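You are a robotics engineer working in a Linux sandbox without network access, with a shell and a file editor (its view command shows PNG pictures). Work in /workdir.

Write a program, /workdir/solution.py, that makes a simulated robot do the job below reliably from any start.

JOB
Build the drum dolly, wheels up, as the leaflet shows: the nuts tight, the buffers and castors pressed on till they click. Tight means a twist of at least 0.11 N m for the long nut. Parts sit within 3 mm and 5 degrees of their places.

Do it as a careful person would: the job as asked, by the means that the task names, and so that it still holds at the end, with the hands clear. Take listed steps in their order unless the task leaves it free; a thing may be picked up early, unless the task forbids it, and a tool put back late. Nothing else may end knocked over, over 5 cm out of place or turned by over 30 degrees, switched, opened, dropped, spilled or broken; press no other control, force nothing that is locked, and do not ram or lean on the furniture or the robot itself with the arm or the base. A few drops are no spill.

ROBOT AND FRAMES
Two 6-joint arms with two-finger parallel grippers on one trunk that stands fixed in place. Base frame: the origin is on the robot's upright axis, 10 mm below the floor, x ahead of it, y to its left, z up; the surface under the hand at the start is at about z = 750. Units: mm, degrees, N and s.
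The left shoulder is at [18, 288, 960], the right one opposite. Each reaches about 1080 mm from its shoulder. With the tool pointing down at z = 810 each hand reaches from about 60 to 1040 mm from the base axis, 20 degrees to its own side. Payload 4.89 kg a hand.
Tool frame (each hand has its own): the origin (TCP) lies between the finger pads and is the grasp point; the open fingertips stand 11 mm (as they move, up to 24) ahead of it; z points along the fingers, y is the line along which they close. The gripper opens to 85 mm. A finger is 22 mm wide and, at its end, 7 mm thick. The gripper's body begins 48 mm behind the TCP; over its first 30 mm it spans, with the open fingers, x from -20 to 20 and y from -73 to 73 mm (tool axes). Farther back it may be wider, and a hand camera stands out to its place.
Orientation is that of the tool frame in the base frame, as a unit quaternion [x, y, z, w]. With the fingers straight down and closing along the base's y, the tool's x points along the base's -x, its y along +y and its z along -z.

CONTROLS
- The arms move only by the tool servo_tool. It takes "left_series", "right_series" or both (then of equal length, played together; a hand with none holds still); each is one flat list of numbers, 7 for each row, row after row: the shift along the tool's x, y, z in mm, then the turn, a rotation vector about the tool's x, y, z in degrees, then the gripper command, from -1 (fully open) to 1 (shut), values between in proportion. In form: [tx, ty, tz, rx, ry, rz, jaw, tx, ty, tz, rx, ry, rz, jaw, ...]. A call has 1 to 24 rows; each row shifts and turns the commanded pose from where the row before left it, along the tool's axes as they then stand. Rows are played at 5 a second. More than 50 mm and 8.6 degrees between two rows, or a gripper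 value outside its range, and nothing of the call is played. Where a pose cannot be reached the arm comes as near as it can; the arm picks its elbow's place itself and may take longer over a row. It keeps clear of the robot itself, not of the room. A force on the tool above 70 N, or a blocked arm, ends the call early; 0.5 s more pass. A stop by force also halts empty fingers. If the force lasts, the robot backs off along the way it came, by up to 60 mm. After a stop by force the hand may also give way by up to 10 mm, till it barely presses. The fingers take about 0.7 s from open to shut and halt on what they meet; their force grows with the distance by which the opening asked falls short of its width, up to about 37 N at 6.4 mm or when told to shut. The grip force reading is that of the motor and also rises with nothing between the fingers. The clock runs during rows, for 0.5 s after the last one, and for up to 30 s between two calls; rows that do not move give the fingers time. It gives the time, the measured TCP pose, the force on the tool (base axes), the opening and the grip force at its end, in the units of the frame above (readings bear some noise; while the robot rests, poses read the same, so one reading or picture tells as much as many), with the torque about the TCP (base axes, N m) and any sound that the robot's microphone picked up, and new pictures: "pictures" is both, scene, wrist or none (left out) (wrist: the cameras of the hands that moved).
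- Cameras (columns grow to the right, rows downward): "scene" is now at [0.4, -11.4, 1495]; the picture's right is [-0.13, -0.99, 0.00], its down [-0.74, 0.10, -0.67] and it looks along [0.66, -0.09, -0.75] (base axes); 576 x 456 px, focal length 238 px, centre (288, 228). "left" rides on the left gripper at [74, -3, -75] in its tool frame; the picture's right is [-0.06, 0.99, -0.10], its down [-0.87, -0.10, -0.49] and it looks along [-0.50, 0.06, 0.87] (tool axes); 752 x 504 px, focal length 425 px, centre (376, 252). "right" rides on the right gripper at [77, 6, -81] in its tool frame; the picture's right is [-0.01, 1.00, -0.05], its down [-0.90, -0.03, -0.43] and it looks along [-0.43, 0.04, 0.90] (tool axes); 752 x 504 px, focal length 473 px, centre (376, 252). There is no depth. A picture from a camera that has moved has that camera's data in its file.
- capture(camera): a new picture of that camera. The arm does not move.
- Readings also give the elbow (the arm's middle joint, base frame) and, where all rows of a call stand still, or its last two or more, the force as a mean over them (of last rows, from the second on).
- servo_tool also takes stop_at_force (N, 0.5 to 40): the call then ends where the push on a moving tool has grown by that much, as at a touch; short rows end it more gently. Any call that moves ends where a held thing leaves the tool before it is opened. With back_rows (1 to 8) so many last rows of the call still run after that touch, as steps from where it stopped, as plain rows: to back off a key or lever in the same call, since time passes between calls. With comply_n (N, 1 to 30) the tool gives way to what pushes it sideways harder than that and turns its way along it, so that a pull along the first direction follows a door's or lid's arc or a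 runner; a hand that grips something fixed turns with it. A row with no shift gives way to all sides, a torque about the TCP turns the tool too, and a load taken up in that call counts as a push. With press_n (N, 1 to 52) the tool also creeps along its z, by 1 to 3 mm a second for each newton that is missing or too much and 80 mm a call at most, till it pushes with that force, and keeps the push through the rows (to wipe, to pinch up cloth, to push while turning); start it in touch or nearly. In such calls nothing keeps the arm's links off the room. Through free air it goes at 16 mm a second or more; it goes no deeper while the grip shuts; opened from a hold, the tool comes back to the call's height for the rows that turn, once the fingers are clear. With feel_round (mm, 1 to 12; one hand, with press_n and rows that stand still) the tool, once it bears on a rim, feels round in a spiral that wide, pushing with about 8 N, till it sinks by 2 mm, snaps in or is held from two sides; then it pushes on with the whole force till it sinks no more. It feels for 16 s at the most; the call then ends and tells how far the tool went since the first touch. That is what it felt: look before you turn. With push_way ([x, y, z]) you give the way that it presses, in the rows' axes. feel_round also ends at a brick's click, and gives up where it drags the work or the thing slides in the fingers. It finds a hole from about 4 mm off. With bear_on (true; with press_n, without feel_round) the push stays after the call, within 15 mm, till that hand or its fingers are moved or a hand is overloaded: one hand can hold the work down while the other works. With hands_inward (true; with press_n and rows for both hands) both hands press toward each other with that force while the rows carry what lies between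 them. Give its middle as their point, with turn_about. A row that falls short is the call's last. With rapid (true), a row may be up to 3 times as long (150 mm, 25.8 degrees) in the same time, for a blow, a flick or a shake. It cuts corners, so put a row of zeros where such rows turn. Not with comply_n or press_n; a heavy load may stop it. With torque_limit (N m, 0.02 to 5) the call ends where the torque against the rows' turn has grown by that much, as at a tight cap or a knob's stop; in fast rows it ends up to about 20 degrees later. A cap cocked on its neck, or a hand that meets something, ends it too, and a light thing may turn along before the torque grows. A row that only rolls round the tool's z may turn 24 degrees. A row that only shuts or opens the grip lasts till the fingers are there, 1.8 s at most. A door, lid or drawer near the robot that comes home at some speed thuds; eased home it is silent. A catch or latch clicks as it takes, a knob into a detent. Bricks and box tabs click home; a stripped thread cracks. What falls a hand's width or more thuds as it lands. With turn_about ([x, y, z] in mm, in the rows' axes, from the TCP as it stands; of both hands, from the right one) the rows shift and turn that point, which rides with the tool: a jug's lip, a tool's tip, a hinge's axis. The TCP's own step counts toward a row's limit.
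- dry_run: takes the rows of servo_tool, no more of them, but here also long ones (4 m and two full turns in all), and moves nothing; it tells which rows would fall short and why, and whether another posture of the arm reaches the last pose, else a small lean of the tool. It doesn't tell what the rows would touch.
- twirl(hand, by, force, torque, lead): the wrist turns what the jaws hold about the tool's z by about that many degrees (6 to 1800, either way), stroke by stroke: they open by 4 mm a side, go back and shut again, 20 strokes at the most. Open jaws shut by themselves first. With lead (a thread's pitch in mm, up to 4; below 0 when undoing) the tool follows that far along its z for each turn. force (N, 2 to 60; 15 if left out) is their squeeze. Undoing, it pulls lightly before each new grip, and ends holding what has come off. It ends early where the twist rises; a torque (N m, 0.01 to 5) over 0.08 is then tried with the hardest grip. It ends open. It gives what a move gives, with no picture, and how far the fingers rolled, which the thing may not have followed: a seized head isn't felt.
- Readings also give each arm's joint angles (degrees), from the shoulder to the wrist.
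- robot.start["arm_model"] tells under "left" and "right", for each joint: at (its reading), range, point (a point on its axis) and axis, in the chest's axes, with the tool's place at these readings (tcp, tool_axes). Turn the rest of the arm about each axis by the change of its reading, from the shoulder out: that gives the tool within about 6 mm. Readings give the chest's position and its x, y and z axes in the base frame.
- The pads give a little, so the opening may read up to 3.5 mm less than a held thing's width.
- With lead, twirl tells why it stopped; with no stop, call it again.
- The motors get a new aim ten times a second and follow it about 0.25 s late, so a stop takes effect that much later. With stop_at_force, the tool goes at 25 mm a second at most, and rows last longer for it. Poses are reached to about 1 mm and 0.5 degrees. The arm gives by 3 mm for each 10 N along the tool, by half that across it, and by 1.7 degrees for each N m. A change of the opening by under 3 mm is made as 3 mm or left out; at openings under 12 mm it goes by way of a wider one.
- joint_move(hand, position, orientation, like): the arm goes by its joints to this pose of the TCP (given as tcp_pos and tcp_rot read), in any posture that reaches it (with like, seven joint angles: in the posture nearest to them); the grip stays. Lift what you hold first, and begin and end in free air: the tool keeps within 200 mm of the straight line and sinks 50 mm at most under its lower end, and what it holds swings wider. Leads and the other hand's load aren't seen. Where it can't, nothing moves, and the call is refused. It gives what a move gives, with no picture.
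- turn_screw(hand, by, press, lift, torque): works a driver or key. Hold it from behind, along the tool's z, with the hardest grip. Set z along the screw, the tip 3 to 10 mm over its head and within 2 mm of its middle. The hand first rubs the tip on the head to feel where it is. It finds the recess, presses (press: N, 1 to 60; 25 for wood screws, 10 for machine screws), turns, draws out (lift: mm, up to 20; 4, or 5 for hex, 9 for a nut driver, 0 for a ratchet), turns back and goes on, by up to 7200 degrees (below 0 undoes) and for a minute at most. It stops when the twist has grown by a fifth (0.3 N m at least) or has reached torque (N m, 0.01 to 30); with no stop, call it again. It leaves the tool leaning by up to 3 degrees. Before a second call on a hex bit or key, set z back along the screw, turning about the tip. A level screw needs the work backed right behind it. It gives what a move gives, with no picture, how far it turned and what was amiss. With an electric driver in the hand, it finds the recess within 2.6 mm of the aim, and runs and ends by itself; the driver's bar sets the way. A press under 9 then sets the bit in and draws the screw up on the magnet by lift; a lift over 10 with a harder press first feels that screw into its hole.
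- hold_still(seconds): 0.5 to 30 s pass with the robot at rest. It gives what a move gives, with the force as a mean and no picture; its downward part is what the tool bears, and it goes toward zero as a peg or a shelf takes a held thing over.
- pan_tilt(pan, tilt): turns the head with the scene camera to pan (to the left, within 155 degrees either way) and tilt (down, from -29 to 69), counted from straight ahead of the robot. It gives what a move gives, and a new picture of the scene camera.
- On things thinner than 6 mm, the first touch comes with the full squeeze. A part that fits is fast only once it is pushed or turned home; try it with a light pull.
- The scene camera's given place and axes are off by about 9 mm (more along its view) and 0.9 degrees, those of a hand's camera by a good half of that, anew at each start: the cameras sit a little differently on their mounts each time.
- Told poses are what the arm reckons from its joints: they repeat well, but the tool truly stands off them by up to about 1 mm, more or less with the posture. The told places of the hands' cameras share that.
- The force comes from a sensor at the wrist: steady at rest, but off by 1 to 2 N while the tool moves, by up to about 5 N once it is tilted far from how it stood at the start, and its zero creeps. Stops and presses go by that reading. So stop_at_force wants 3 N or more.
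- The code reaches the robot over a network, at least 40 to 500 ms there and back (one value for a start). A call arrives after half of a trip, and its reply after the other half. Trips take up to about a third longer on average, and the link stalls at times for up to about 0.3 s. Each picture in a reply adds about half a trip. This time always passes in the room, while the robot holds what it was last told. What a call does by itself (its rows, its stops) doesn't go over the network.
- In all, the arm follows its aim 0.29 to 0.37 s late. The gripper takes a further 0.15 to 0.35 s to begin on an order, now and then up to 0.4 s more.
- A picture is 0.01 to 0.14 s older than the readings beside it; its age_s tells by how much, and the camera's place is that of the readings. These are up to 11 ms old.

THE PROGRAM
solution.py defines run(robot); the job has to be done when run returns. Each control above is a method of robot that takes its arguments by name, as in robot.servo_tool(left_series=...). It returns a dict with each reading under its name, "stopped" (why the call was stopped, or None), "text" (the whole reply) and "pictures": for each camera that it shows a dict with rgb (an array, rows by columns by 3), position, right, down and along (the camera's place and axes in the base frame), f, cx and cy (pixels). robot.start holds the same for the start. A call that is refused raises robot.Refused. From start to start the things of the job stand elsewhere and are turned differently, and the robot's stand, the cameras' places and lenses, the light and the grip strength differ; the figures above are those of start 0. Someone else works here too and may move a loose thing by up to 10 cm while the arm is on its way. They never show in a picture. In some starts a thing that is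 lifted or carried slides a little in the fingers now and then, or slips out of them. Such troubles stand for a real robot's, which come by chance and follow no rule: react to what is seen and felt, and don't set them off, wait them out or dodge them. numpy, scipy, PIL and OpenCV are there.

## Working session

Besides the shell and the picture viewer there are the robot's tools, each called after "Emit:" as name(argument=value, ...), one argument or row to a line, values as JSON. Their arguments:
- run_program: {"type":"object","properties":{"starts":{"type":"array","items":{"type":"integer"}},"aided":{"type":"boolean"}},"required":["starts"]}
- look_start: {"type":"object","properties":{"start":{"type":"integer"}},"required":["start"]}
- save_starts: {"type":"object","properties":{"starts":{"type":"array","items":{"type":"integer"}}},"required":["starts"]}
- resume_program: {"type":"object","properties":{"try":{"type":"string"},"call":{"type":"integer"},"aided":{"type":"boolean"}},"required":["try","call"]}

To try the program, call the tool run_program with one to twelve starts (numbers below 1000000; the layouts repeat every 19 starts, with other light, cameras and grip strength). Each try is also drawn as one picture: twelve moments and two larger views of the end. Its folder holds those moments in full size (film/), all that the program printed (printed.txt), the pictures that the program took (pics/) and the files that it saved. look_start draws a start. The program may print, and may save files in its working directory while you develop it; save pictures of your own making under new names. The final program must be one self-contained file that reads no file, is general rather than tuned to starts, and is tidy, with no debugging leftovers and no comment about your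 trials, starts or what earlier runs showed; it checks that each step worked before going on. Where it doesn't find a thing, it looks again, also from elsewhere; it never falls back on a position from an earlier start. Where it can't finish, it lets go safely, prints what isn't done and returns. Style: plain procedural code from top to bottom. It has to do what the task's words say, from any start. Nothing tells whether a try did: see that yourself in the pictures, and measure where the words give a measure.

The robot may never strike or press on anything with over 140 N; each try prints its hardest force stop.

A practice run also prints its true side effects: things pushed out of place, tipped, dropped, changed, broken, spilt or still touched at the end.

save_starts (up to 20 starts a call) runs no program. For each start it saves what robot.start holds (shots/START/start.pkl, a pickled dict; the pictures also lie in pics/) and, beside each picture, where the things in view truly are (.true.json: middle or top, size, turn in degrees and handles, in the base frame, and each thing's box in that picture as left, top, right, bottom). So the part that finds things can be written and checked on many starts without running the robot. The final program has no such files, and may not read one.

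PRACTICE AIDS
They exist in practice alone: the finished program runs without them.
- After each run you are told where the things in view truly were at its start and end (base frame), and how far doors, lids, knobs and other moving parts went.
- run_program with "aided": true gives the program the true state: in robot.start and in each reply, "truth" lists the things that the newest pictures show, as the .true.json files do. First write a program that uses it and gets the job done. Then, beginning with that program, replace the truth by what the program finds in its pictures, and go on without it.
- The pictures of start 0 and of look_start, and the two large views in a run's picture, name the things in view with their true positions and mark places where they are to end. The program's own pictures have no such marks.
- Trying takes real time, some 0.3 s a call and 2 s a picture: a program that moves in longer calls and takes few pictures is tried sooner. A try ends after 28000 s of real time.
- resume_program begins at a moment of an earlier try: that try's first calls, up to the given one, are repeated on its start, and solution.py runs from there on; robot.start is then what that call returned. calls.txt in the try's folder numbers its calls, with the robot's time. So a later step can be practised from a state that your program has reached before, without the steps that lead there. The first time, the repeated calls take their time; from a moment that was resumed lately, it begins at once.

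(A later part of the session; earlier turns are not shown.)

```bash
cd /workdir && cat src/d_vision.py src/e_arm.py
```

```text
# ---------------------------------------------------------------- seeing

def edge_tensor(rgb):
    """Per pixel, the products of the colour gradients (xx, xy, yy), in units of the picture's grain."""
    image = cv2.GaussianBlur(np.sqrt(rgb.astype(np.float32) + 8), (0, 0), 0.8)
    gx, gy = cv2.Scharr(image, cv2.CV_32F, 1, 0) / 32, cv2.Scharr(image, cv2.CV_32F, 0, 1) / 32
    total = np.ones((1, 3), np.float32)
    tensor = cv2.merge([cv2.transform(a * b, total) for a, b in ((gx, gx), (gx, gy), (gy, gy))])
    grain = np.sqrt(np.median(tensor[::4, ::4, 0] + tensor[::4, ::4, 2]))
    return tensor / np.float32(0.04 + 1.5 * grain) ** 2


def project(view, points):
    local = (points - view.pose[:3, 3]) @ view.pose[:3, :3]
    depth = np.maximum(local[..., 2], 1)
    return local[..., :2] / depth[..., None] * view.f + view.centre, depth


def in_picture(view, pixels, margin=3):
    height, width = view.rgb.shape[:2]
    return np.all((pixels > margin) & (pixels < [width - 1 - margin, height - 1 - margin]), axis=-1)


def sample(image, pixels):
    pixels = pixels.astype(np.float32)
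    return cv2.remap(image, pixels[..., 0], pixels[..., 1], cv2.INTER_LINEAR)


def hidden(points, eye, things):
    """Which points the things hide from the eye."""
    result = np.zeros(len(points), bool)

    def passing(starts, end, body):
        rays = end - starts
        t = np.clip(np.sum((body.middle - starts) * rays, 1) / np.sum(rays * rays, 1), 0, 1)
        return np.sum((starts + t[:, None] * rays - body.middle) ** 2, 1) < body.radius ** 2

    for thing in things:
        starts, end = to_shape(thing, points), to_shape(thing, eye)
        if not passing(starts, end, thing.shape).any():
            continue
        for body in thing.shape.solids:
            near = np.flatnonzero(passing(starts, end, body) & ~result)
            if len(near):
                height = starts[near] @ body.planes[:, :3].T + body.planes[:, 3] + 0.3
                rate = (end - starts[near]) @ body.planes[:, :3].T + 1e-9
                t = -height / rate
                result[near] = np.where(rate < 0, t, 0).max(1) < np.where(rate > 0, t, 1).min(1)
    return result


def facing_edges(shape, eye):
    """The rows of the edge table that lie on an outline or are creases turned to the eye."""
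    edges = shape.edges
    sight = eye - edges[:, :3]
    first, second = np.sum(sight * edges[:, 6:9], 1) > 0, np.sum(sight * edges[:, 9:12], 1) > 0
    return edges[(first != second) | (first & (edges[:, 12] > 0))]


def visible_edges(thing, view, others=()):
    """Points, directions and lengths of the pieces of edge that the view should show."""
    eye = view.pose[:3, 3]
    edges = facing_edges(thing.shape, to_shape(thing, eye))
    points = from_shape(thing, edges[:, :3])
    keep = in_picture(view, project(view, points)[0])
    keep[keep] = ~hidden(points[keep], eye, [thing, *view.screens, *others])
    return points[keep], edges[keep, 3:6] @ thing.pose[:3, :3].T, edges[keep, 13]


def edge_normals(view, points, directions):
    """Pixels of the points, the picture's unit normals to the edges, and how little each is foreshortened."""
    pixels, depth = project(view, points)
    along = project(view, points + directions)[0] - pixels
    return pixels, unit(along[:, ::-1] * [-1, 1]), np.minimum(np.linalg.norm(along, axis=1) * depth / view.f, 1)


def edge_strength(tensor, nx, ny):
    """Gradient across an edge with that normal, less the gradient along it."""
    across = tensor[..., 0] * (nx * nx) + tensor[..., 1] * (2 * nx * ny) + tensor[..., 2] * (ny * ny)
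    along = tensor[..., 0] + tensor[..., 2] - across
    across, along = np.maximum(across, 1e-6), np.maximum(along, 0)
    return np.sqrt(across), (across / (across + along)) ** 4


def match_edges(view, pixels, normals, spread):
    """For each model edge: the offset in pixels to the picture's edge near it, and how sure that is (0 to 1)."""
    reach = int(np.ceil(2.5 * spread)) + 1
    steps = np.arange(-reach, reach + 1)
    tensor = sample(view.tensor, pixels[:, None] + steps[:, None] * normals[:, None])
    strength, parallel = edge_strength(tensor, normals[:, :1], normals[:, 1:])
    before, here, after = strength[:, :-2], strength[:, 1:-1], strength[:, 2:]
    peak = (here > before) & (here >= after)
    offsets = steps[1:-1] + np.where(peak, (after - before) / np.maximum(2 * (2 * here - before - after), 1e-6), 0)
    weights = peak * parallel[:, 1:-1] * here ** 2 / (here ** 2 + 1) * np.exp(-0.5 * (offsets / spread) ** 2)
    pull = weights ** 2 * np.sqrt(here)
    return np.sum(pull * offsets, 1) / (pull.sum(1) + 1e-9), weights.max(1)


def fit(thing, views, shift, tilt, start=2.0, others=(), axes=np.eye(3), stretch=0):
    """Moves the thing till its edges lie on those in the views, and returns how well they do (0 to 1).

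    shift, tilt: how far it may be off along and about each of `axes` (0 holds it fast).
    start: how far from the model's edges, in mm, the search begins.
    """
    freedom = np.r_[np.broadcast_to(shift, 3), np.radians(np.broadcast_to(tilt, 3)), stretch]
    gone = np.zeros(7)
    for reach in np.geomspace(start, 0.3, 4 + int(2 * start)):
        pivot, rows, offsets, weights = middle(thing), [], [], []
        for view in views:
            points, directions, lengths = visible_edges(thing, view, others)
            if len(points) < 4:
                continue
            pixels, normals, facing = edge_normals(view, points, directions)
            depth = project(view, points)[1]
            offset, sure = match_edges(view, pixels, normals, max(0.9, reach * view.f / np.median(depth)))
            slant = -np.sum(normals * (pixels - view.centre), 1) / view.f
            push = np.c_[normals, slant] @ view.pose[:3, :3].T * (view.f / depth)[:, None]
            arm = points - pivot
            rows.append(np.c_[push @ axes, np.cross(arm, push) @ axes, np.sum(push * arm, 1)] * freedom)
            offsets.append(offset)
            weights.append(sure * lengths * facing)
        if not rows:
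            return 0.0
        rows, offsets, weights = np.vstack(rows), np.concatenate(offsets), np.concatenate(weights) / 4
        step = np.linalg.solve((rows.T * weights) @ rows + np.eye(7), rows.T @ (weights * offsets) - gone)
        gone += step
        step = step * freedom
        rotation = turn(axes @ step[3:6], np.degrees(1))
        thing.pose = frame(pivot + axes @ step[:3] + rotation @ (thing.pose[:3, 3] - pivot),
                           rotation @ thing.pose[:3, :3])
        thing.scale *= 1 + step[6]
    return agreement(thing, views, others)


def edge_tally(thing, views, others=()):
    """The length of edge that the views show where the thing's edges should be, and the length that they should show."""
    found, total = 0.0, 1e-6
    for view in views:
        points, directions, lengths = visible_edges(thing, view, others)
        if len(points) >= 4:
            pixels, normals, facing = edge_normals(view, points, directions)
            spread = max(1.0, 0.5 * view.f / np.median(project(view, points)[1]))
            found += np.sum(match_edges(view, pixels, normals, spread)[1] * lengths * facing)
            total += np.sum(lengths * facing)
    return found, total


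def agreement(thing, views, others=()):
    found, total = edge_tally(thing, views, others)
    return found / total


def evidence(thing, views, others=()):
    """How much more of the thing's edges is seen than chance would show."""
    found, total = edge_tally(thing, views, others)
    return found - 0.3 * total


# ---------------------------------------------------------------- the arms

class Trouble(Exception):
    """A step did not go as planned; the caller looks again and tries anew."""


def call(control, **arguments):
    try:
        reply = getattr(world.robot, control)(**arguments)
    except world.robot.Refused as refusal:
        raise Trouble(f"{control} was refused: {refusal}") from None
    if "left_tcp_pos" in reply:
        world.reading = reply
    world.clicks += any(sound in str(reply.get("heard")) for sound in ("snap", "click"))
    return reply


def tool(hand):
    reading = world.reading
    return frame(reading[hand + "_tcp_pos"], Rotation.from_quat(reading[hand + "_tcp_rot"]).as_matrix())


def opening(hand):
    return world.reading[hand + "_width"]


def fingertip(width):
    """How far the fingertips stand ahead of the TCP at this opening."""
    return min(24.0, np.sqrt(57.2 ** 2 - (min(width, 85) / 2 - 5) ** 2) - 32.2)


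def read_arm(start, hand):
    model = start["arm_model"][hand]
    chest = frame(start["chest position"], np.array(start["chest axes"]).T)
    axes = unit(np.array(model["axis"]) @ chest[:3, :3].T)
    return Record(at=np.array(model["at"]), limits=np.array(model["range"]), points=apply(chest, model["point"]),
                  axes=axes, tool=chest @ frame(model["tcp"], np.array(model["tool_axes"]).T))


def forward(arm, angles):
    """The tool's pose, and a point on and the direction of each joint's axis."""
    turns = Rotation.from_rotvec(arm.axes * (angles - arm.at)[:, None], degrees=True).as_matrix()
    axes, origin, points, directions = np.eye(3), np.zeros(3), [], []
    for point, axis, rotation in zip(arm.points, arm.axes, turns):
        points.append(origin + axes @ point)
        directions.append(axes @ axis)
        axes = axes @ rotation
        origin = points[-1] - axes @ point
    return frame(origin, axes) @ arm.tool, np.array(points), np.array(directions)


def joints_for(hand, pose, angles=None):
    """Joint angles, elbow up, that give this pose with room to spare; None if there are none."""
    arm = world.arms[hand]
    follow = angles is not None
    angles = np.array(angles if follow else arm.at, float)
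    for _ in range(40):
        now, points, directions = forward(arm, angles)
        error = np.r_[pose[:3, 3] - now[:3, 3], 300 * np.radians(now[:3, :3] @ turn_between(now, pose))]
        if length(error) < 0.5:
            if not follow:
                angles[6] = wrap(angles[6])
            spare = np.array([5, 3, -1, 14, 5, 5, 6]) * (0.5 if follow else 1)
            inside = np.all((angles > arm.limits[:, 0] + spare) & (angles < arm.limits[:, 1] - spare))
            return angles if inside and 20 < angles[5] < 160 else None
        jacobian = np.c_[np.cross(directions, now[:3, 3] - points), 300 * directions]
        step = np.degrees(jacobian @ np.linalg.solve(jacobian.T @ jacobian + 100 * np.eye(6), error))
        angles += step * min(1, 25 / np.abs(step).max())
        angles[3] = max(angles[3], 4)
    return None


def between(a, b, t):
    return frame(a[:3, 3] + t * (b[:3, 3] - a[:3, 3]), a[:3, :3] @ turn(turn_between(a, b), t))


def line(a, b, step=45.0, count=1):
    """Poses from a to b, without a, each one row of the servo from the last."""
    count = int(np.ceil(max(count, length(b[:3, 3] - a[:3, 3]) / step, length(turn_between(a, b)) / 8.2)))
    return [between(a, b, (k + 1) / count) for k in range(count)]


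def play(paths, **options):
    """Moves each hand along its poses, one row each; the lists are equally long."""
    rows = {}
    for hand, path in paths.items():
        jaw = float(np.clip(1 - world.jaws[hand] / 42.5, -1, 1))
        rows[hand] = [[*(inverse(a) @ b)[:3, 3].round(3), *turn_between(a, b).round(3), jaw]
                      for a, b in zip([tool(hand), *path], path)]
    for first in range(0, max(map(len, rows.values())), 24):
        reply = call("servo_tool", **options, **{hand + "_series": np.ravel(series[first:first + 24]).tolist()
                                                 for hand, series in rows.items()})
        if reply["stopped"]:
            break
    return reply


def follow_path(hand, waypoints, step=45.0, rest=2, **options):
    path = [tool(hand)]
    for pose in waypoints:
        path += line(path[-1], pose, step)
    return play({hand: path[1:] + path[-1:] * rest}, **options)


def move(hand, *waypoints, step=45.0, rest=2):
    """A move through free air, which nothing should stop."""
    reply = follow_path(hand, waypoints, step, rest)
    if reply["stopped"]:
        raise Trouble(f"the {hand} hand was stopped: {reply['stopped']}")


def set_jaws(hand, width):
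    world.jaws[hand] = width
    return play({hand: [tool(hand)] * 2})
```

```bash
cd /workdir && cat src/f_plan.py src/g_survey.py
```

```text
# ---------------------------------------------------------------- keeping clear

@lru_cache
def hand_balls(width):
    """Balls (x, y, z, radius) in the tool's frame that cover the hand at this opening."""
    tip, half = fingertip(width), width / 2
    finger = [(x, half + y, tip - back, 0) for back, thick in ((0, 7), (5, 10), (10, 13), (18, 14), (26, 14), (34, 14))
              for x in (-11, -5.5, 0, 5.5, 11) for y in (0, thick)]
    finger += [(x, half + 8, tip - 46, 9) for x in (-11, 0, 11)]
    finger += [(0, half + 23, tip - 50, 12), (0, half / 2 + 42, -52, 15), (0, 60, -74, 16), (0, 16, -68, 22)]
    body = [(0, 0, z, 42) for z in (-120, -150, -180, -210, -242, -272)]
    body += [(-40, 0, -103, 27), (82, 0, -98, 26), (55, 0, -115, 12)]
    return np.vstack([finger, np.array(finger) * [1, -1, 1, 1], body])


def gap_to(points, radii, things):
    """The smallest distance from the balls to the things, erring on the small side; 50 at most."""
    gap = 50.0
    for thing in things:
        local = to_shape(thing, points)
        for body in [thing.shape, *thing.shape.solids]:
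            near = (np.linalg.norm(local - body.middle, axis=1) - body.radius) * thing.scale - radii < gap
            if body is thing.shape:
                if not near.any():
                    break
            elif near.any():
                heights = (local[near] @ body.planes[:, :3].T + body.planes[:, 3]).max(1)
                gap = min(gap, np.min(heights * thing.scale - radii[near]))
    return gap


def obstacles(*but):
    return [thing for thing in (world.wall, world.leaflet, world.pan, *world.woodwork, *world.parts)
            if not any(thing is b for b in but)]


def hand_gap(pose, width, things):
    """The hand's distance from the things; its bulky parts get a margin."""
    balls = hand_balls(round(width))
    return gap_to(apply(pose, balls[:, :3]), balls[:, 3] * 1.15, things)


def hand_height(pose, width):
    balls = hand_balls(round(width))
    return np.min(balls[:, :3] @ pose[2, :3] - balls[:, 3] * 1.15) + pose[2, 3] - world.table


def arm_gap(hand, angles, things):
    joints = forward(world.arms[hand], angles)[1]
    points = np.array([joints[5], joints[4], *np.linspace(joints[4], joints[3], 6)[1:]])
    radii = np.full(len(points), 72.0)
    return min(gap_to(points, radii, things), np.min(points[:, 2] - radii) - world.table)


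def reaches(hand, pose):
    angles = joints_for(hand, pose)
    return angles is not None and arm_gap(hand, angles, obstacles()) > 0


def route(hand, goal, height, drawn_in):
    """Up, across at this height and down, the upper corners drawn toward the shoulder; None if not clear."""
    arm, start = world.arms[hand], tool(hand)
    angles, final = np.array(world.reading[hand + "_joint angles"]), joints_for(hand, goal)
    if final is None:
        return None
    corners = []
    for pose in (start, goal):
        outward = (pose[:3, 3] - arm.points[0]) * [1, 1, 0]
        back = np.clip(length(outward) - 600, 0, drawn_in)
        corners.append(shifted(pose, max(0, height - pose[2, 3]) * Z - back * unit(outward)))
    count = int(np.ceil(max(length(corners[1][:3, 3] - corners[0][:3, 3]) / 44, np.abs(final - angles).max() / 7, 1)))
    across = [frame(between(*corners, t)[:3, 3], forward(arm, angles + t * (final - angles))[0][:3, :3])
              for t in np.arange(1, count) / count]
    path = [start]
    for pose in [corners[0], *across, corners[1], goal]:
        if not np.allclose(pose, path[-1]):
            path += line(path[-1], pose)
    load = world.loads[hand]
    things = obstacles(load.part if load else None)
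    width = max(opening(hand), world.jaws[hand])

    def room(pose):
        gap = min(hand_gap(pose, width, things), hand_height(pose, width))
        if load:
            points = apply(pose @ load.grip, load.part.shape.corners * world.scale)
            gap = min(gap, gap_to(points, np.zeros(len(points)), things), points[:, 2].min() - world.table)
        return gap

    ends = [(pose[:3, 3], room(pose)) for pose in (start, goal)]
    for before, pose in zip(path, path[1:]):
        angles = joints_for(hand, pose, angles)
        if angles is None or arm_gap(hand, angles, things) < -8:
            return None
        for probe in (between(before, pose, 0.5), pose):
            if room(probe) < min(15, *(gap - 2 + 0.1 * length(probe[:2, 3] - at[:2]) for at, gap in ends)):
                return None
    return path[1:] or [goal]


def find_route(hand, goal):
    for height, drawn_in in ((0, 0), (120, 0), (170, 0), (120, 60), (170, 120), (230, 200), (320, 300)):
        path = route(hand, goal, world.table + height, drawn_in)
        if path:
            return path
    return None


def rest_pose(hand):
    return frame((430, SIDE[hand] * 480, world.table + 260), pointing())


def go(hand, goal):
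    path = find_route(hand, goal)
    if not path:
        raise Trouble(f"no clear way for the {hand} hand")
    move(hand, *path)
    if length(tool(hand)[:3, 3] - goal[:3, 3]) > 8 or length(turn_between(tool(hand), goal)) > 3:
        raise Trouble(f"the {hand} hand fell short of its goal")


def park(hand):
    if length(tool(hand)[:3, 3] - rest_pose(hand)[:3, 3]) > 30:
        go(hand, rest_pose(hand))


def travel(hand, goal):
    """Takes the hand to the goal by a clear way, once the other hand is out of it."""
    park(OTHER[hand])
    go(hand, goal)


def by_nearness(spot):
    """Both hands, the handier one for this spot first; the one that is already out has a head start."""
    return sorted(HANDS, key=lambda hand: length(spot - world.arms[hand].points[0])
                  - 120 * (length(tool(hand)[:3, 3] - rest_pose(hand)[:3, 3]) > 30))


# ---------------------------------------------------------------- pictures and the cameras' mounts

# Tool poses of the left hand (x, y, z, yaw, pitch, roll) from which it sees its half of the bench,
# all well above it. The right hand mirrors them.
SURVEY = [(600, 170, 1080, 0, -25, 0), (600, 400, 1070, 20, -15, 10), (690, 420, 1060, 10, 12, 0),
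          (700, 200, 1070, -15, 10, -10), (680, 260, 1040, -70, -10, 0), (680, 330, 1000, 70, -20, 0),
          (560, 320, 950, 0, 0, -20), (560, 170, 950, -60, 10, 0), (570, 300, 950, 0, -25, 0)]


def make_view(hand, picture):
    axes = Rotation.from_matrix(np.array([picture["right"], picture["down"], picture["along"]]).T).as_matrix()
    told, rgb = frame(picture["position"], axes), np.asarray(picture["rgb"], np.uint8)
    width = opening(hand)
    fingers = [Record(shape=FINGER, scale=1.0, pose=tool(hand) @ frame(axes=turn(Z, half_turn))
                      @ frame((0, width / 2, fingertip(width)))) for half_turn in (0, 180)]
    return Record(hand=hand, rgb=rgb, tensor=edge_tensor(rgb), told=told, pose=told @ world.mounts[hand],
                  f=picture["f"], centre=np.array([picture["cx"], picture["cy"]]) - 0.5, screens=fingers)


def snap(hand):
    return make_view(hand, call("capture", camera=hand)["pictures"][hand])


def survey_pose(hand, x, y, z, yaw, pitch, roll):
    return frame((x, SIDE[hand] * y, z), pointing(SIDE[hand] * yaw, pitch, SIDE[hand] * roll))


def survey_views():
    views = []
    for station in SURVEY:
        goals = {hand: survey_pose(hand, *station) for hand in HANDS}
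        count = max(len(line(tool(hand), goal)) for hand, goal in goals.items())
        play({hand: line(tool(hand), goal, count=count) + [goal] * 3 for hand, goal in goals.items()})
        views += [snap(hand) for hand in HANDS]
    return views


def feature_pairs(views):
    """Rows of (view, other view, ray in the one, ray in the other) for spots that two views show."""
    sift, spots, rows = cv2.SIFT_create(2500, contrastThreshold=0.008, enable_precise_upscale=True), [], []
    for view in views:
        keys, descriptors = sift.detectAndCompute(cv2.cvtColor(view.rgb, cv2.COLOR_RGB2GRAY), None)
        small = np.array([key.size < 12 for key in keys])
        spots.append(((np.array([key.pt for key in keys])[small] - view.centre) / view.f, descriptors[small]))
    for i, j in product(range(len(views)), repeat=2):
        if i < j and length(views[i].told[:3, 3] - views[j].told[:3, 3]) > 20:
            rows += [[i, j, *spots[i][0][best.queryIdx], 1, *spots[j][0][best.trainIdx], 1]
                     for best, second in cv2.BFMatcher().knnMatch(spots[i][1], spots[j][1], k=2)
                     if best.distance < 0.8 * second.distance]
    return np.array(rows)


def calibrate(hand, views):
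    """Finds how the camera truly sits on the hand: rays to the same spot must meet. Returns the spots."""
    pairs = feature_pairs(views)

    def meet(offset):
        poses = np.array([view.told for view in views]) @ frame(offset[:3], turn(offset[3:], 1))
        first, second = poses[pairs[:, 0].astype(int)], poses[pairs[:, 1].astype(int)]
        a = np.einsum("nij,nj->ni", first[:, :3, :3], pairs[:, 2:5])
        b = np.einsum("nij,nj->ni", second[:, :3, :3], pairs[:, 5:8])
        base, normal = second[:, :3, 3] - first[:, :3, 3], np.cross(a, b)
        depths = np.array([np.sum(np.cross(base, ray) * normal, 1) for ray in (b, a)]) / np.sum(normal ** 2, 1)
        miss = np.sum(base * unit(normal), 1) / np.hypot(*depths) * views[0].f
        return miss, depths.min(0), first[:, :3, 3] + a * depths[0][:, None]

    offset = np.zeros(6)
    miss, depth, spots = meet(offset)
    pairs = pairs[(abs(miss) < 15) & (depth > 100) & (abs(spots[:, 2] - 875) < 175)]
    for noise in (3, 1, 0.4):
        offset = least_squares(lambda x: meet(x)[0], offset, loss="cauchy", f_scale=noise).x
    world.mounts[hand] = frame(offset[:3], turn(offset[3:], 1))
    for view in views:
        view.pose = view.told @ world.mounts[hand]
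    miss, _, spots = meet(offset)
    return spots[abs(miss) < 0.7]


def look(target, distance=180, side=Z, unlike=(), hands=None):
    """A picture of the target from as near that side as a hand can get, and from elsewhere than earlier views."""
    used = [view.pose[:3, 3] - target for view in unlike]
    blinds = [thing for thing in obstacles() if gap_to(target[None], np.zeros(1), [thing]) > 6]
    options = []
    for rank, hand in enumerate(hands or by_nearness(target)):
        camera, now = world.cameras[hand], tool(hand)
        for yaw, pitch, roll in product(range(-150, 151, 30), (-35, -20, 0, 15, 35), (-25, 0, 25)):
            axes = pointing(yaw, pitch, roll)
            sight = -axes @ camera[:3, :3] @ unit(np.array([0, -0.08, 1]))
            cost = (angle(sight, side) + 0.25 * length(turn_between(now, axes)) + 40 * rank
                    + 2 * sum(max(0, 35 - angle(sight, other)) for other in used))
            options += [(cost + extra / 4, hand, frame(target + sight * (distance + extra) - axes @ camera[:3, 3], axes))
                        for extra in (0, 50, 110)]
    for _, hand, pose in sorted(options, key=lambda option: option[0]):
        if (hand_height(pose, 85) > 55 and hand_gap(pose, 85, obstacles()) > 20
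                and not hidden(target[None], (pose @ world.cameras[hand])[:3, 3], blinds)[0] and reaches(hand, pose)):
            if not world.loads[hand]:
                world.jaws[hand] = 85
            if find_route(hand, pose):
                travel(hand, pose)
                return snap(hand)
    raise Trouble("a spot cannot be seen from anywhere")
```

```bash
cd /workdir && cat src/h_search.py src/i_bench.py
```

```text
# ---------------------------------------------------------------- searching for a thing near a spot

# How each kind can rest on a flat top, the handiest way first:
# (turn about x, then about y, the yaw after which it looks the same).
RESTING = {
    "leg": [(0, 0, 360), (0, -90, 360), (0, 90, 360), (90, 0, 360), (-90, 0, 360), (180, -5, 360)],
    "washer": [(0, 0, 1)],
    "nut": [(90, 0, 360), (0, 0, 60), (180, 0, 60)],
    "buffer": [(0, 0, 1), (90, 0, 360), (180, 0, 1)],
    "castor": [(94, 0, 360), (-94, 0, 360), (0, 59, 360), (0, -100, 360)],
}


def resting_turns(kind, step):
    return [turn(Z, yaw) @ turn(Y, pitch) @ turn(X, roll)
            for roll, pitch, period in RESTING[kind] for yaw in np.arange(0, period, step)]


def all_turns(kind, step=18):
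    """Orientations about `step` degrees apart, leaving out those that look the same."""
    period = {"washer": 1, "buffer": 1, "nut": 60}.get(kind, 360)
    return [turn(Z, yaw) @ turn(Y, lean) @ turn(Z, spin) for lean in np.arange(step / 2, 180, step)
            for yaw in np.arange(0, 360, step / np.sin(np.radians(lean))) for spin in np.arange(0, period, step)]


def resting(kind, axes, spot, scale=None):
    """A thing with these axes, its middle over the spot and its lowest point at the spot's height."""
    thing = new_part(kind, frame(axes=axes), scale)
    thing.pose[:3, 3] = spot - np.r_[middle(thing)[:2], from_shape(thing, thing.shape.corners)[:, 2].min()]
    return thing


def best_views(views, spot, count, others=()):
    """The nearest views in which nothing hides the spot."""
    probes = spot + 12 * np.array([X, -X, Y, -Y])
    seen = [np.sum(in_picture(view, project(view, probes)[0], 10)
                   & ~hidden(probes, view.pose[:3, 3], [*view.screens, *others])) for view in views]
    order = sorted(range(len(views)), key=lambda k: (-seen[k], length(views[k].pose[:3, 3] - spot)))
    return [views[k] for k in order[:count] if seen[k] >= 2]


@lru_cache(maxsize=None)
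def outline(kind, direction):
    thing = new_part(kind, np.eye(4), 1.0)
    eye = thing.shape.middle + 300 * unit(np.array(direction))
    edges = facing_edges(thing.shape, eye)
    return edges[~hidden(edges[:, :3], eye, [thing])]


def edge_field(view, pixel, step, half):
    """Around the pixel, in cells `step` pixels wide: each edge's normal as a doubled angle."""
    cells = pixel + step * np.dstack(np.meshgrid(*[np.arange(-half, half + 1)] * 2))
    corner = np.clip(cells[0, 0], 0, np.array(view.rgb.shape[1::-1]) - 2).astype(int)
    crop = tuple(slice(start, start + int(2 * half * step) + 2) for start in corner[::-1])
    xx, xy, yy = cv2.split(view.tensor[crop])
    field = cv2.merge([xx - yy, 2 * xy]) * (view.unexplained[crop] / (xx + yy + 3))[..., None]
    field = sample(cv2.GaussianBlur(field, (0, 0), 0.8 * step), cells - corner)
    return field - cv2.GaussianBlur(field, (0, 0), 4)


def search(guesses, views, span, lifts=(0,), cell=1.5):
    """Shifts each guess, by up to `span` sideways, to where its edges match best; returns them best first."""
    centre = np.mean([middle(guess) for guess in guesses], 0)
    shifts = np.array(list(product(*[np.arange(-span, span + 0.1, cell)] * 2, lifts)))
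    size, patches = max(guess.shape.radius * guess.scale + length(middle(guess) - centre) for guess in guesses), []
    for view in views:
        pixel, depth = project(view, centre)
        step = cell * view.f / depth
        moved = np.round((project(view, centre + shifts)[0] - pixel) / step).astype(int)
        reach, half = np.abs(moved).max(), int(1.5 * size / cell)
        windows = sliding_window_view(edge_field(view, pixel, step, half + reach), (2 * reach + 1,) * 2 + (2,))[:, :, 0]
        patches.append((view, pixel, step, half, windows, (moved + reach) @ [1, 2 * reach + 1]))
    for guess in guesses:
        scores, total = 0, 0
        for view, pixel, step, half, windows, where in patches:
            sight = unit(to_shape(guess, view.pose[:3, 3]) - guess.shape.middle)
            edges = outline(guess.kind, tuple(np.round(5 * sight)))
            pixels, normals, facing = edge_normals(view, from_shape(guess, edges[:, :3]),
                                                   edges[:, 3:6] @ guess.pose[:3, :3].T)
            columns, rows = np.clip(np.round((pixels - pixel) / step) + half, 0, 2 * half).astype(int).T
            (nx, ny), weights = normals.T, edges[:, 13] * facing
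            wanted = (np.array([nx * nx - ny * ny, 2 * nx * ny]) * weights).astype(np.float32)
            both = wanted @ windows[rows, columns].reshape(len(rows), -1)
            scores, total = scores + (both[0, 0::2] + both[1, 1::2])[where], total + weights.sum()
        guess.score = scores.max() / total
        guess.pose = shifted(guess.pose, shifts[scores.argmax()])
    return sorted(guesses, key=lambda guess: -guess.score)


def best_fit(guesses, views, shift, tilt, **options):
    for guess in guesses:
        guess.score = fit(guess, views, shift, tilt, **options)
    return max(guesses, key=lambda guess: guess.score)


# ---------------------------------------------------------------- the bench and what is on it

MAP = np.dstack(np.mgrid[360:1200:2.0, -700:700:2.0])


def silhouettes(view, things):
    mask = np.zeros(view.rgb.shape[:2], np.uint8)
    for thing in things:
        for body in thing.shape.solids:
            pixels, depth = project(view, from_shape(thing, np.vstack([body.corners, body.edges[:, :3]])))
            if np.sum(depth > 10) > 2:
                cv2.fillConvexPoly(mask, cv2.convexHull(pixels[depth > 10].round().astype(np.int32)), 1)
    return cv2.dilate(mask, np.ones((7, 7)))


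def explain(view):
    """Blanks out the known parts, and the edges of the things on which others may lie."""
    mask = silhouettes(view, view.screens + world.parts + [world.leaflet])
    for thing in [world.bench, world.pan] + world.woodwork:
        points, directions, lengths = visible_edges(thing, view)
        ends = [project(view, points + side * directions * lengths[:, None])[0] for side in (-0.5, 0.5)]
        cv2.polylines(mask, np.stack(ends, 1).round().astype(np.int32), False, 1, 7)
    view.unexplained = 1 - mask


def bench_tint(view):
    """The picture's colour cast, taken from the grey bench round the pan."""
    pixels = project(view, world.pan.pose[:3, 3] + np.mgrid[-140:141:10, -380:381:10, :1].reshape(3, -1).T)[0]
    columns, rows = pixels[in_picture(view, pixels)].astype(int).T
    colours = np.vstack([view.rgb[rows, columns] + 10.0, np.ones((20, 3))])
    return np.float32(np.median(colours / colours.mean(1, keepdims=True), 0))


def cue(view, kind):
    """Per pixel, 0 to 1: how much it looks like the kind. Steel shows as a huddle of edges that run all ways."""
    if kind in ("leg", "buffer", "wood"):
        red, green, blue = cv2.split(cv2.blur(view.rgb / bench_tint(view), (3, 3)))
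        total = red + green + blue + 30
        colours = {"leg": blue - red > 0.18 * total, "buffer": red - green > 0.24 * total,
                   "wood": (red - blue > 0.07 * total) & (green - blue > 0.3 * (red - green))}
        return np.float32(colours[kind] * view.unexplained)
    energy = view.tensor[..., 0] + view.tensor[..., 2]
    if kind == "edge":
        return energy ** 2 / (energy ** 2 + 25)
    edges = view.tensor * (view.unexplained * energy / (energy ** 2 + 16))[..., None]
    xx, xy, yy = cv2.split(cv2.blur(cv2.blur(edges, (25, 25)), (9, 9)))
    return 3 * (xx + yy - np.hypot(xx - yy, 2 * xy))


def from_above(views, images, height, screens):
    """The mean of the images as a map of the plane at that height over the bench."""
    total, cell_to_base = 0, np.array([[0, 2, MAP[0, 0, 0]], [2, 0, MAP[0, 0, 1]], [0, 0, world.table + height], [0, 0, 1]])
    for view, image in zip(views, images):
        lens = np.array([[view.f, 0, view.centre[0]], [0, view.f, view.centre[1]], [0, 0, 1]])
        seen = np.float32(1 - silhouettes(view, view.screens + screens))
        total = total + cv2.warpPerspective(cv2.merge([cv2.blur(image, (3, 3)) * seen, seen]),
                                            lens @ inverse(view.pose)[:3] @ cell_to_base, MAP.shape[1::-1],
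                                            flags=cv2.INTER_LINEAR | cv2.WARP_INVERSE_MAP)
    return total[..., 0] / np.maximum(total[..., 1], 1.5)


def peak(chart):
    return MAP[np.unravel_index(chart.argmax(), chart.shape)]


def find_bench_height(spots):
    """The lowest height at which many spots lie."""
    heights = np.sort(spots[:, 2])
    crowd = np.searchsorted(heights, heights + 1.5) - np.searchsorted(heights, heights - 1.5)
    level = heights[np.argmax(crowd > 0.35 * crowd.max())]
    for _ in range(5):
        level = np.median(heights[abs(heights - level) < 3])
    return level


def find_leaflet(views, spots):
    """The leaflet is the sloping plane on which most of the higher spots lie."""
    spots = spots[spots[:, 2] > world.table + 45] - world.table * Z
    feet = spots[:, :2] - np.outer(spots[:, 2], [0.485, 0])
    on_it = max((abs(ahead - at) < 3 for ahead in (feet @ turn(Z, yaw)[:2, 0] for yaw in np.arange(-12, 12, 0.5))
                 for at in ahead[::3]), key=np.sum)
    slant, ahead = np.polyfit(feet[on_it, 1], feet[on_it, 0], 1)
    guesses = [new_part("leaflet", frame([ahead + slant * y, y, world.table], turn(Z, heading([1, -slant]))), scale)
               for y in np.mean(np.percentile(feet[on_it, 1], [3, 97])) + np.arange(-150, 150, 3)
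               for scale in np.arange(0.92, 1.2, 0.02)]
    rules = SHAPES["leaflet"].edges
    rules = rules[(abs(rules[:, 0] - 0.485 * rules[:, 2]) < 1) & (rules[:, 2] < 140)]
    points, scores = np.array([from_shape(guess, rules[:, :3]) for guess in guesses]), 0
    for view in views:
        nx, ny = edge_normals(view, points[len(points) // 2], rules[:, 3:6] @ guesses[0].pose[:3, :3].T)[1].T
        strength, parallel = edge_strength(sample(cv2.GaussianBlur(view.tensor, (0, 0), 1.5), project(view, points)[0]), nx, ny)
        scores = scores + np.sum(parallel ** 3 * strength ** 2 / (strength ** 2 + 1), 1)
    return best_fit([guesses[k] for k in np.argsort(-scores)[:3]], views, (5, 5, 0), (0, 0, 2), start=3, stretch=0.02)


def find_pan(views, scales):
    """The pan's rim is a ring of edges; its pins then tell how it is turned."""
    edges = from_above(views, [cue(view, "edge") for view in views], PAN_TOP, [world.leaflet])
    radii = np.hypot(*np.mgrid[-180:181:2.0, -180:181:2.0])
    rings = {scale: (radii - 139 * scale) / 2.5 for scale in scales}
    rings = {scale: cv2.filter2D(edges, -1, np.exp(-off ** 2 / 2) - np.exp(-off ** 2 / 18) / 3)
             for scale, off in rings.items()}
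    scale = max(rings, key=lambda scale: rings[scale].max())
    spot = np.r_[peak(rings[scale]), world.table]
    pan = new_part("pan", frame(spot), scale)
    views = sorted(views, key=lambda view: -len(visible_edges(pan, view)[0]))[:10]
    stretch = 0.02 * (len(scales) > 1)
    fit(pan, views, (5, 5, 0), 0, start=3, stretch=stretch)
    pan = max((new_part("pan", pan.pose @ frame(axes=turn(Z, yaw)), pan.scale) for yaw in np.arange(-45, 45, 1.0)),
              key=lambda guess: agreement(guess, views))
    pan.score = fit(pan, views, (5, 5, 0), (0, 0, 3), stretch=stretch)
    return pan


def find_bench(views):
    """The bench's top and the wall behind it, from the straight edges round the pan."""
    edges = from_above(views, [cue(view, "edge") for view in views], 0, [world.leaflet, world.pan]).ravel()
    places = MAP.reshape(-1, 2) - world.pan.pose[:2, 3]

    def edge(direction, nearest, farthest, beside):
        ahead, aside = (places @ turn(Z, direction)[:2, :2]).T
        inside = (ahead > nearest) & (ahead < farthest) & (aside > beside[0]) & (aside < beside[1])
        rows = ((ahead[inside] - nearest) / 2).astype(int)
        profile = np.bincount(rows, np.sqrt(edges[inside] + 0.01)) / np.maximum(np.bincount(rows), 1)
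        profile = np.convolve(profile, [-1, -1, 0, 0, 1, 2, 1, 0, 0, -1, -1], "valid")
        return profile.max(), nearest + 2 * profile.argmax() + 11

    yaw = max(np.arange(-12, 12, 0.25), key=lambda yaw: edge(yaw, 250, 500, (-600, 600)))
    back, front = edge(yaw, 250, 500, (-600, 600))[1], edge(yaw + 180, 130, 280, (-400, 400))[1]
    left, right = edge(yaw + 90, 340, 600, (-back, front))[1], edge(yaw - 90, 340, 600, (-front, back))[1]
    pose = frame(world.pan.pose[:3, 3], turn(Z, yaw))
    return [Record(kind=kind, pose=pose, scale=1.0, shape=union([body]))
            for kind, body in (("bench", box((-front, back), (-right, left), (-1, 0))),
                               ("wall", box((back, back + 300), (-900, 900), (0, 900))))]


def inside_bench(places):
    """How far the places (x, y) are from the bench's nearest edge; negative outside it."""
    local = (places - world.bench.pose[:2, 3]) @ world.bench.pose[:2, :2]
    corners = world.bench.shape.corners[:, :2]
    return np.minimum(local - corners.min(0), corners.max(0) - local).min(-1)


def find_woodwork(views):
    """The ribbed strip for the washers and the drilled block for the castors."""
    wood = from_above(views, [cue(view, "wood") for view in views], 14, [world.leaflet])
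    wood = cv2.morphologyEx(np.uint8((wood > 0.5) & (inside_bench(MAP) > 12)), cv2.MORPH_CLOSE, np.ones((7, 7)))
    count, labels = cv2.connectedComponents(wood)
    found = []
    for places in (MAP[labels == label] for label in range(1, count)):
        if len(places) > 600:
            spot, yaw = np.r_[places.mean(0), world.table], heading(np.linalg.eigh(np.cov(places.T))[1][:, 1])
            near = best_views(views, spot, 6)
            guesses = [search([resting(kind, turn(Z, yaw + off) @ turn(X, roll), spot, scale)
                               for off in (-3, -1.5, 0, 1.5, 3) for scale in np.arange(0.9, 1.16, 0.025)],
                              near, 24, cell=2)[0] for kind, roll in (("strip", 0), ("block", 0), ("block", 90))]
            found.append(best_fit(guesses, near, (5, 5, 0), (0, 0, 3), start=3, stretch=0.02))
    return sorted(found, key=lambda thing: -thing.score)[:2]
```

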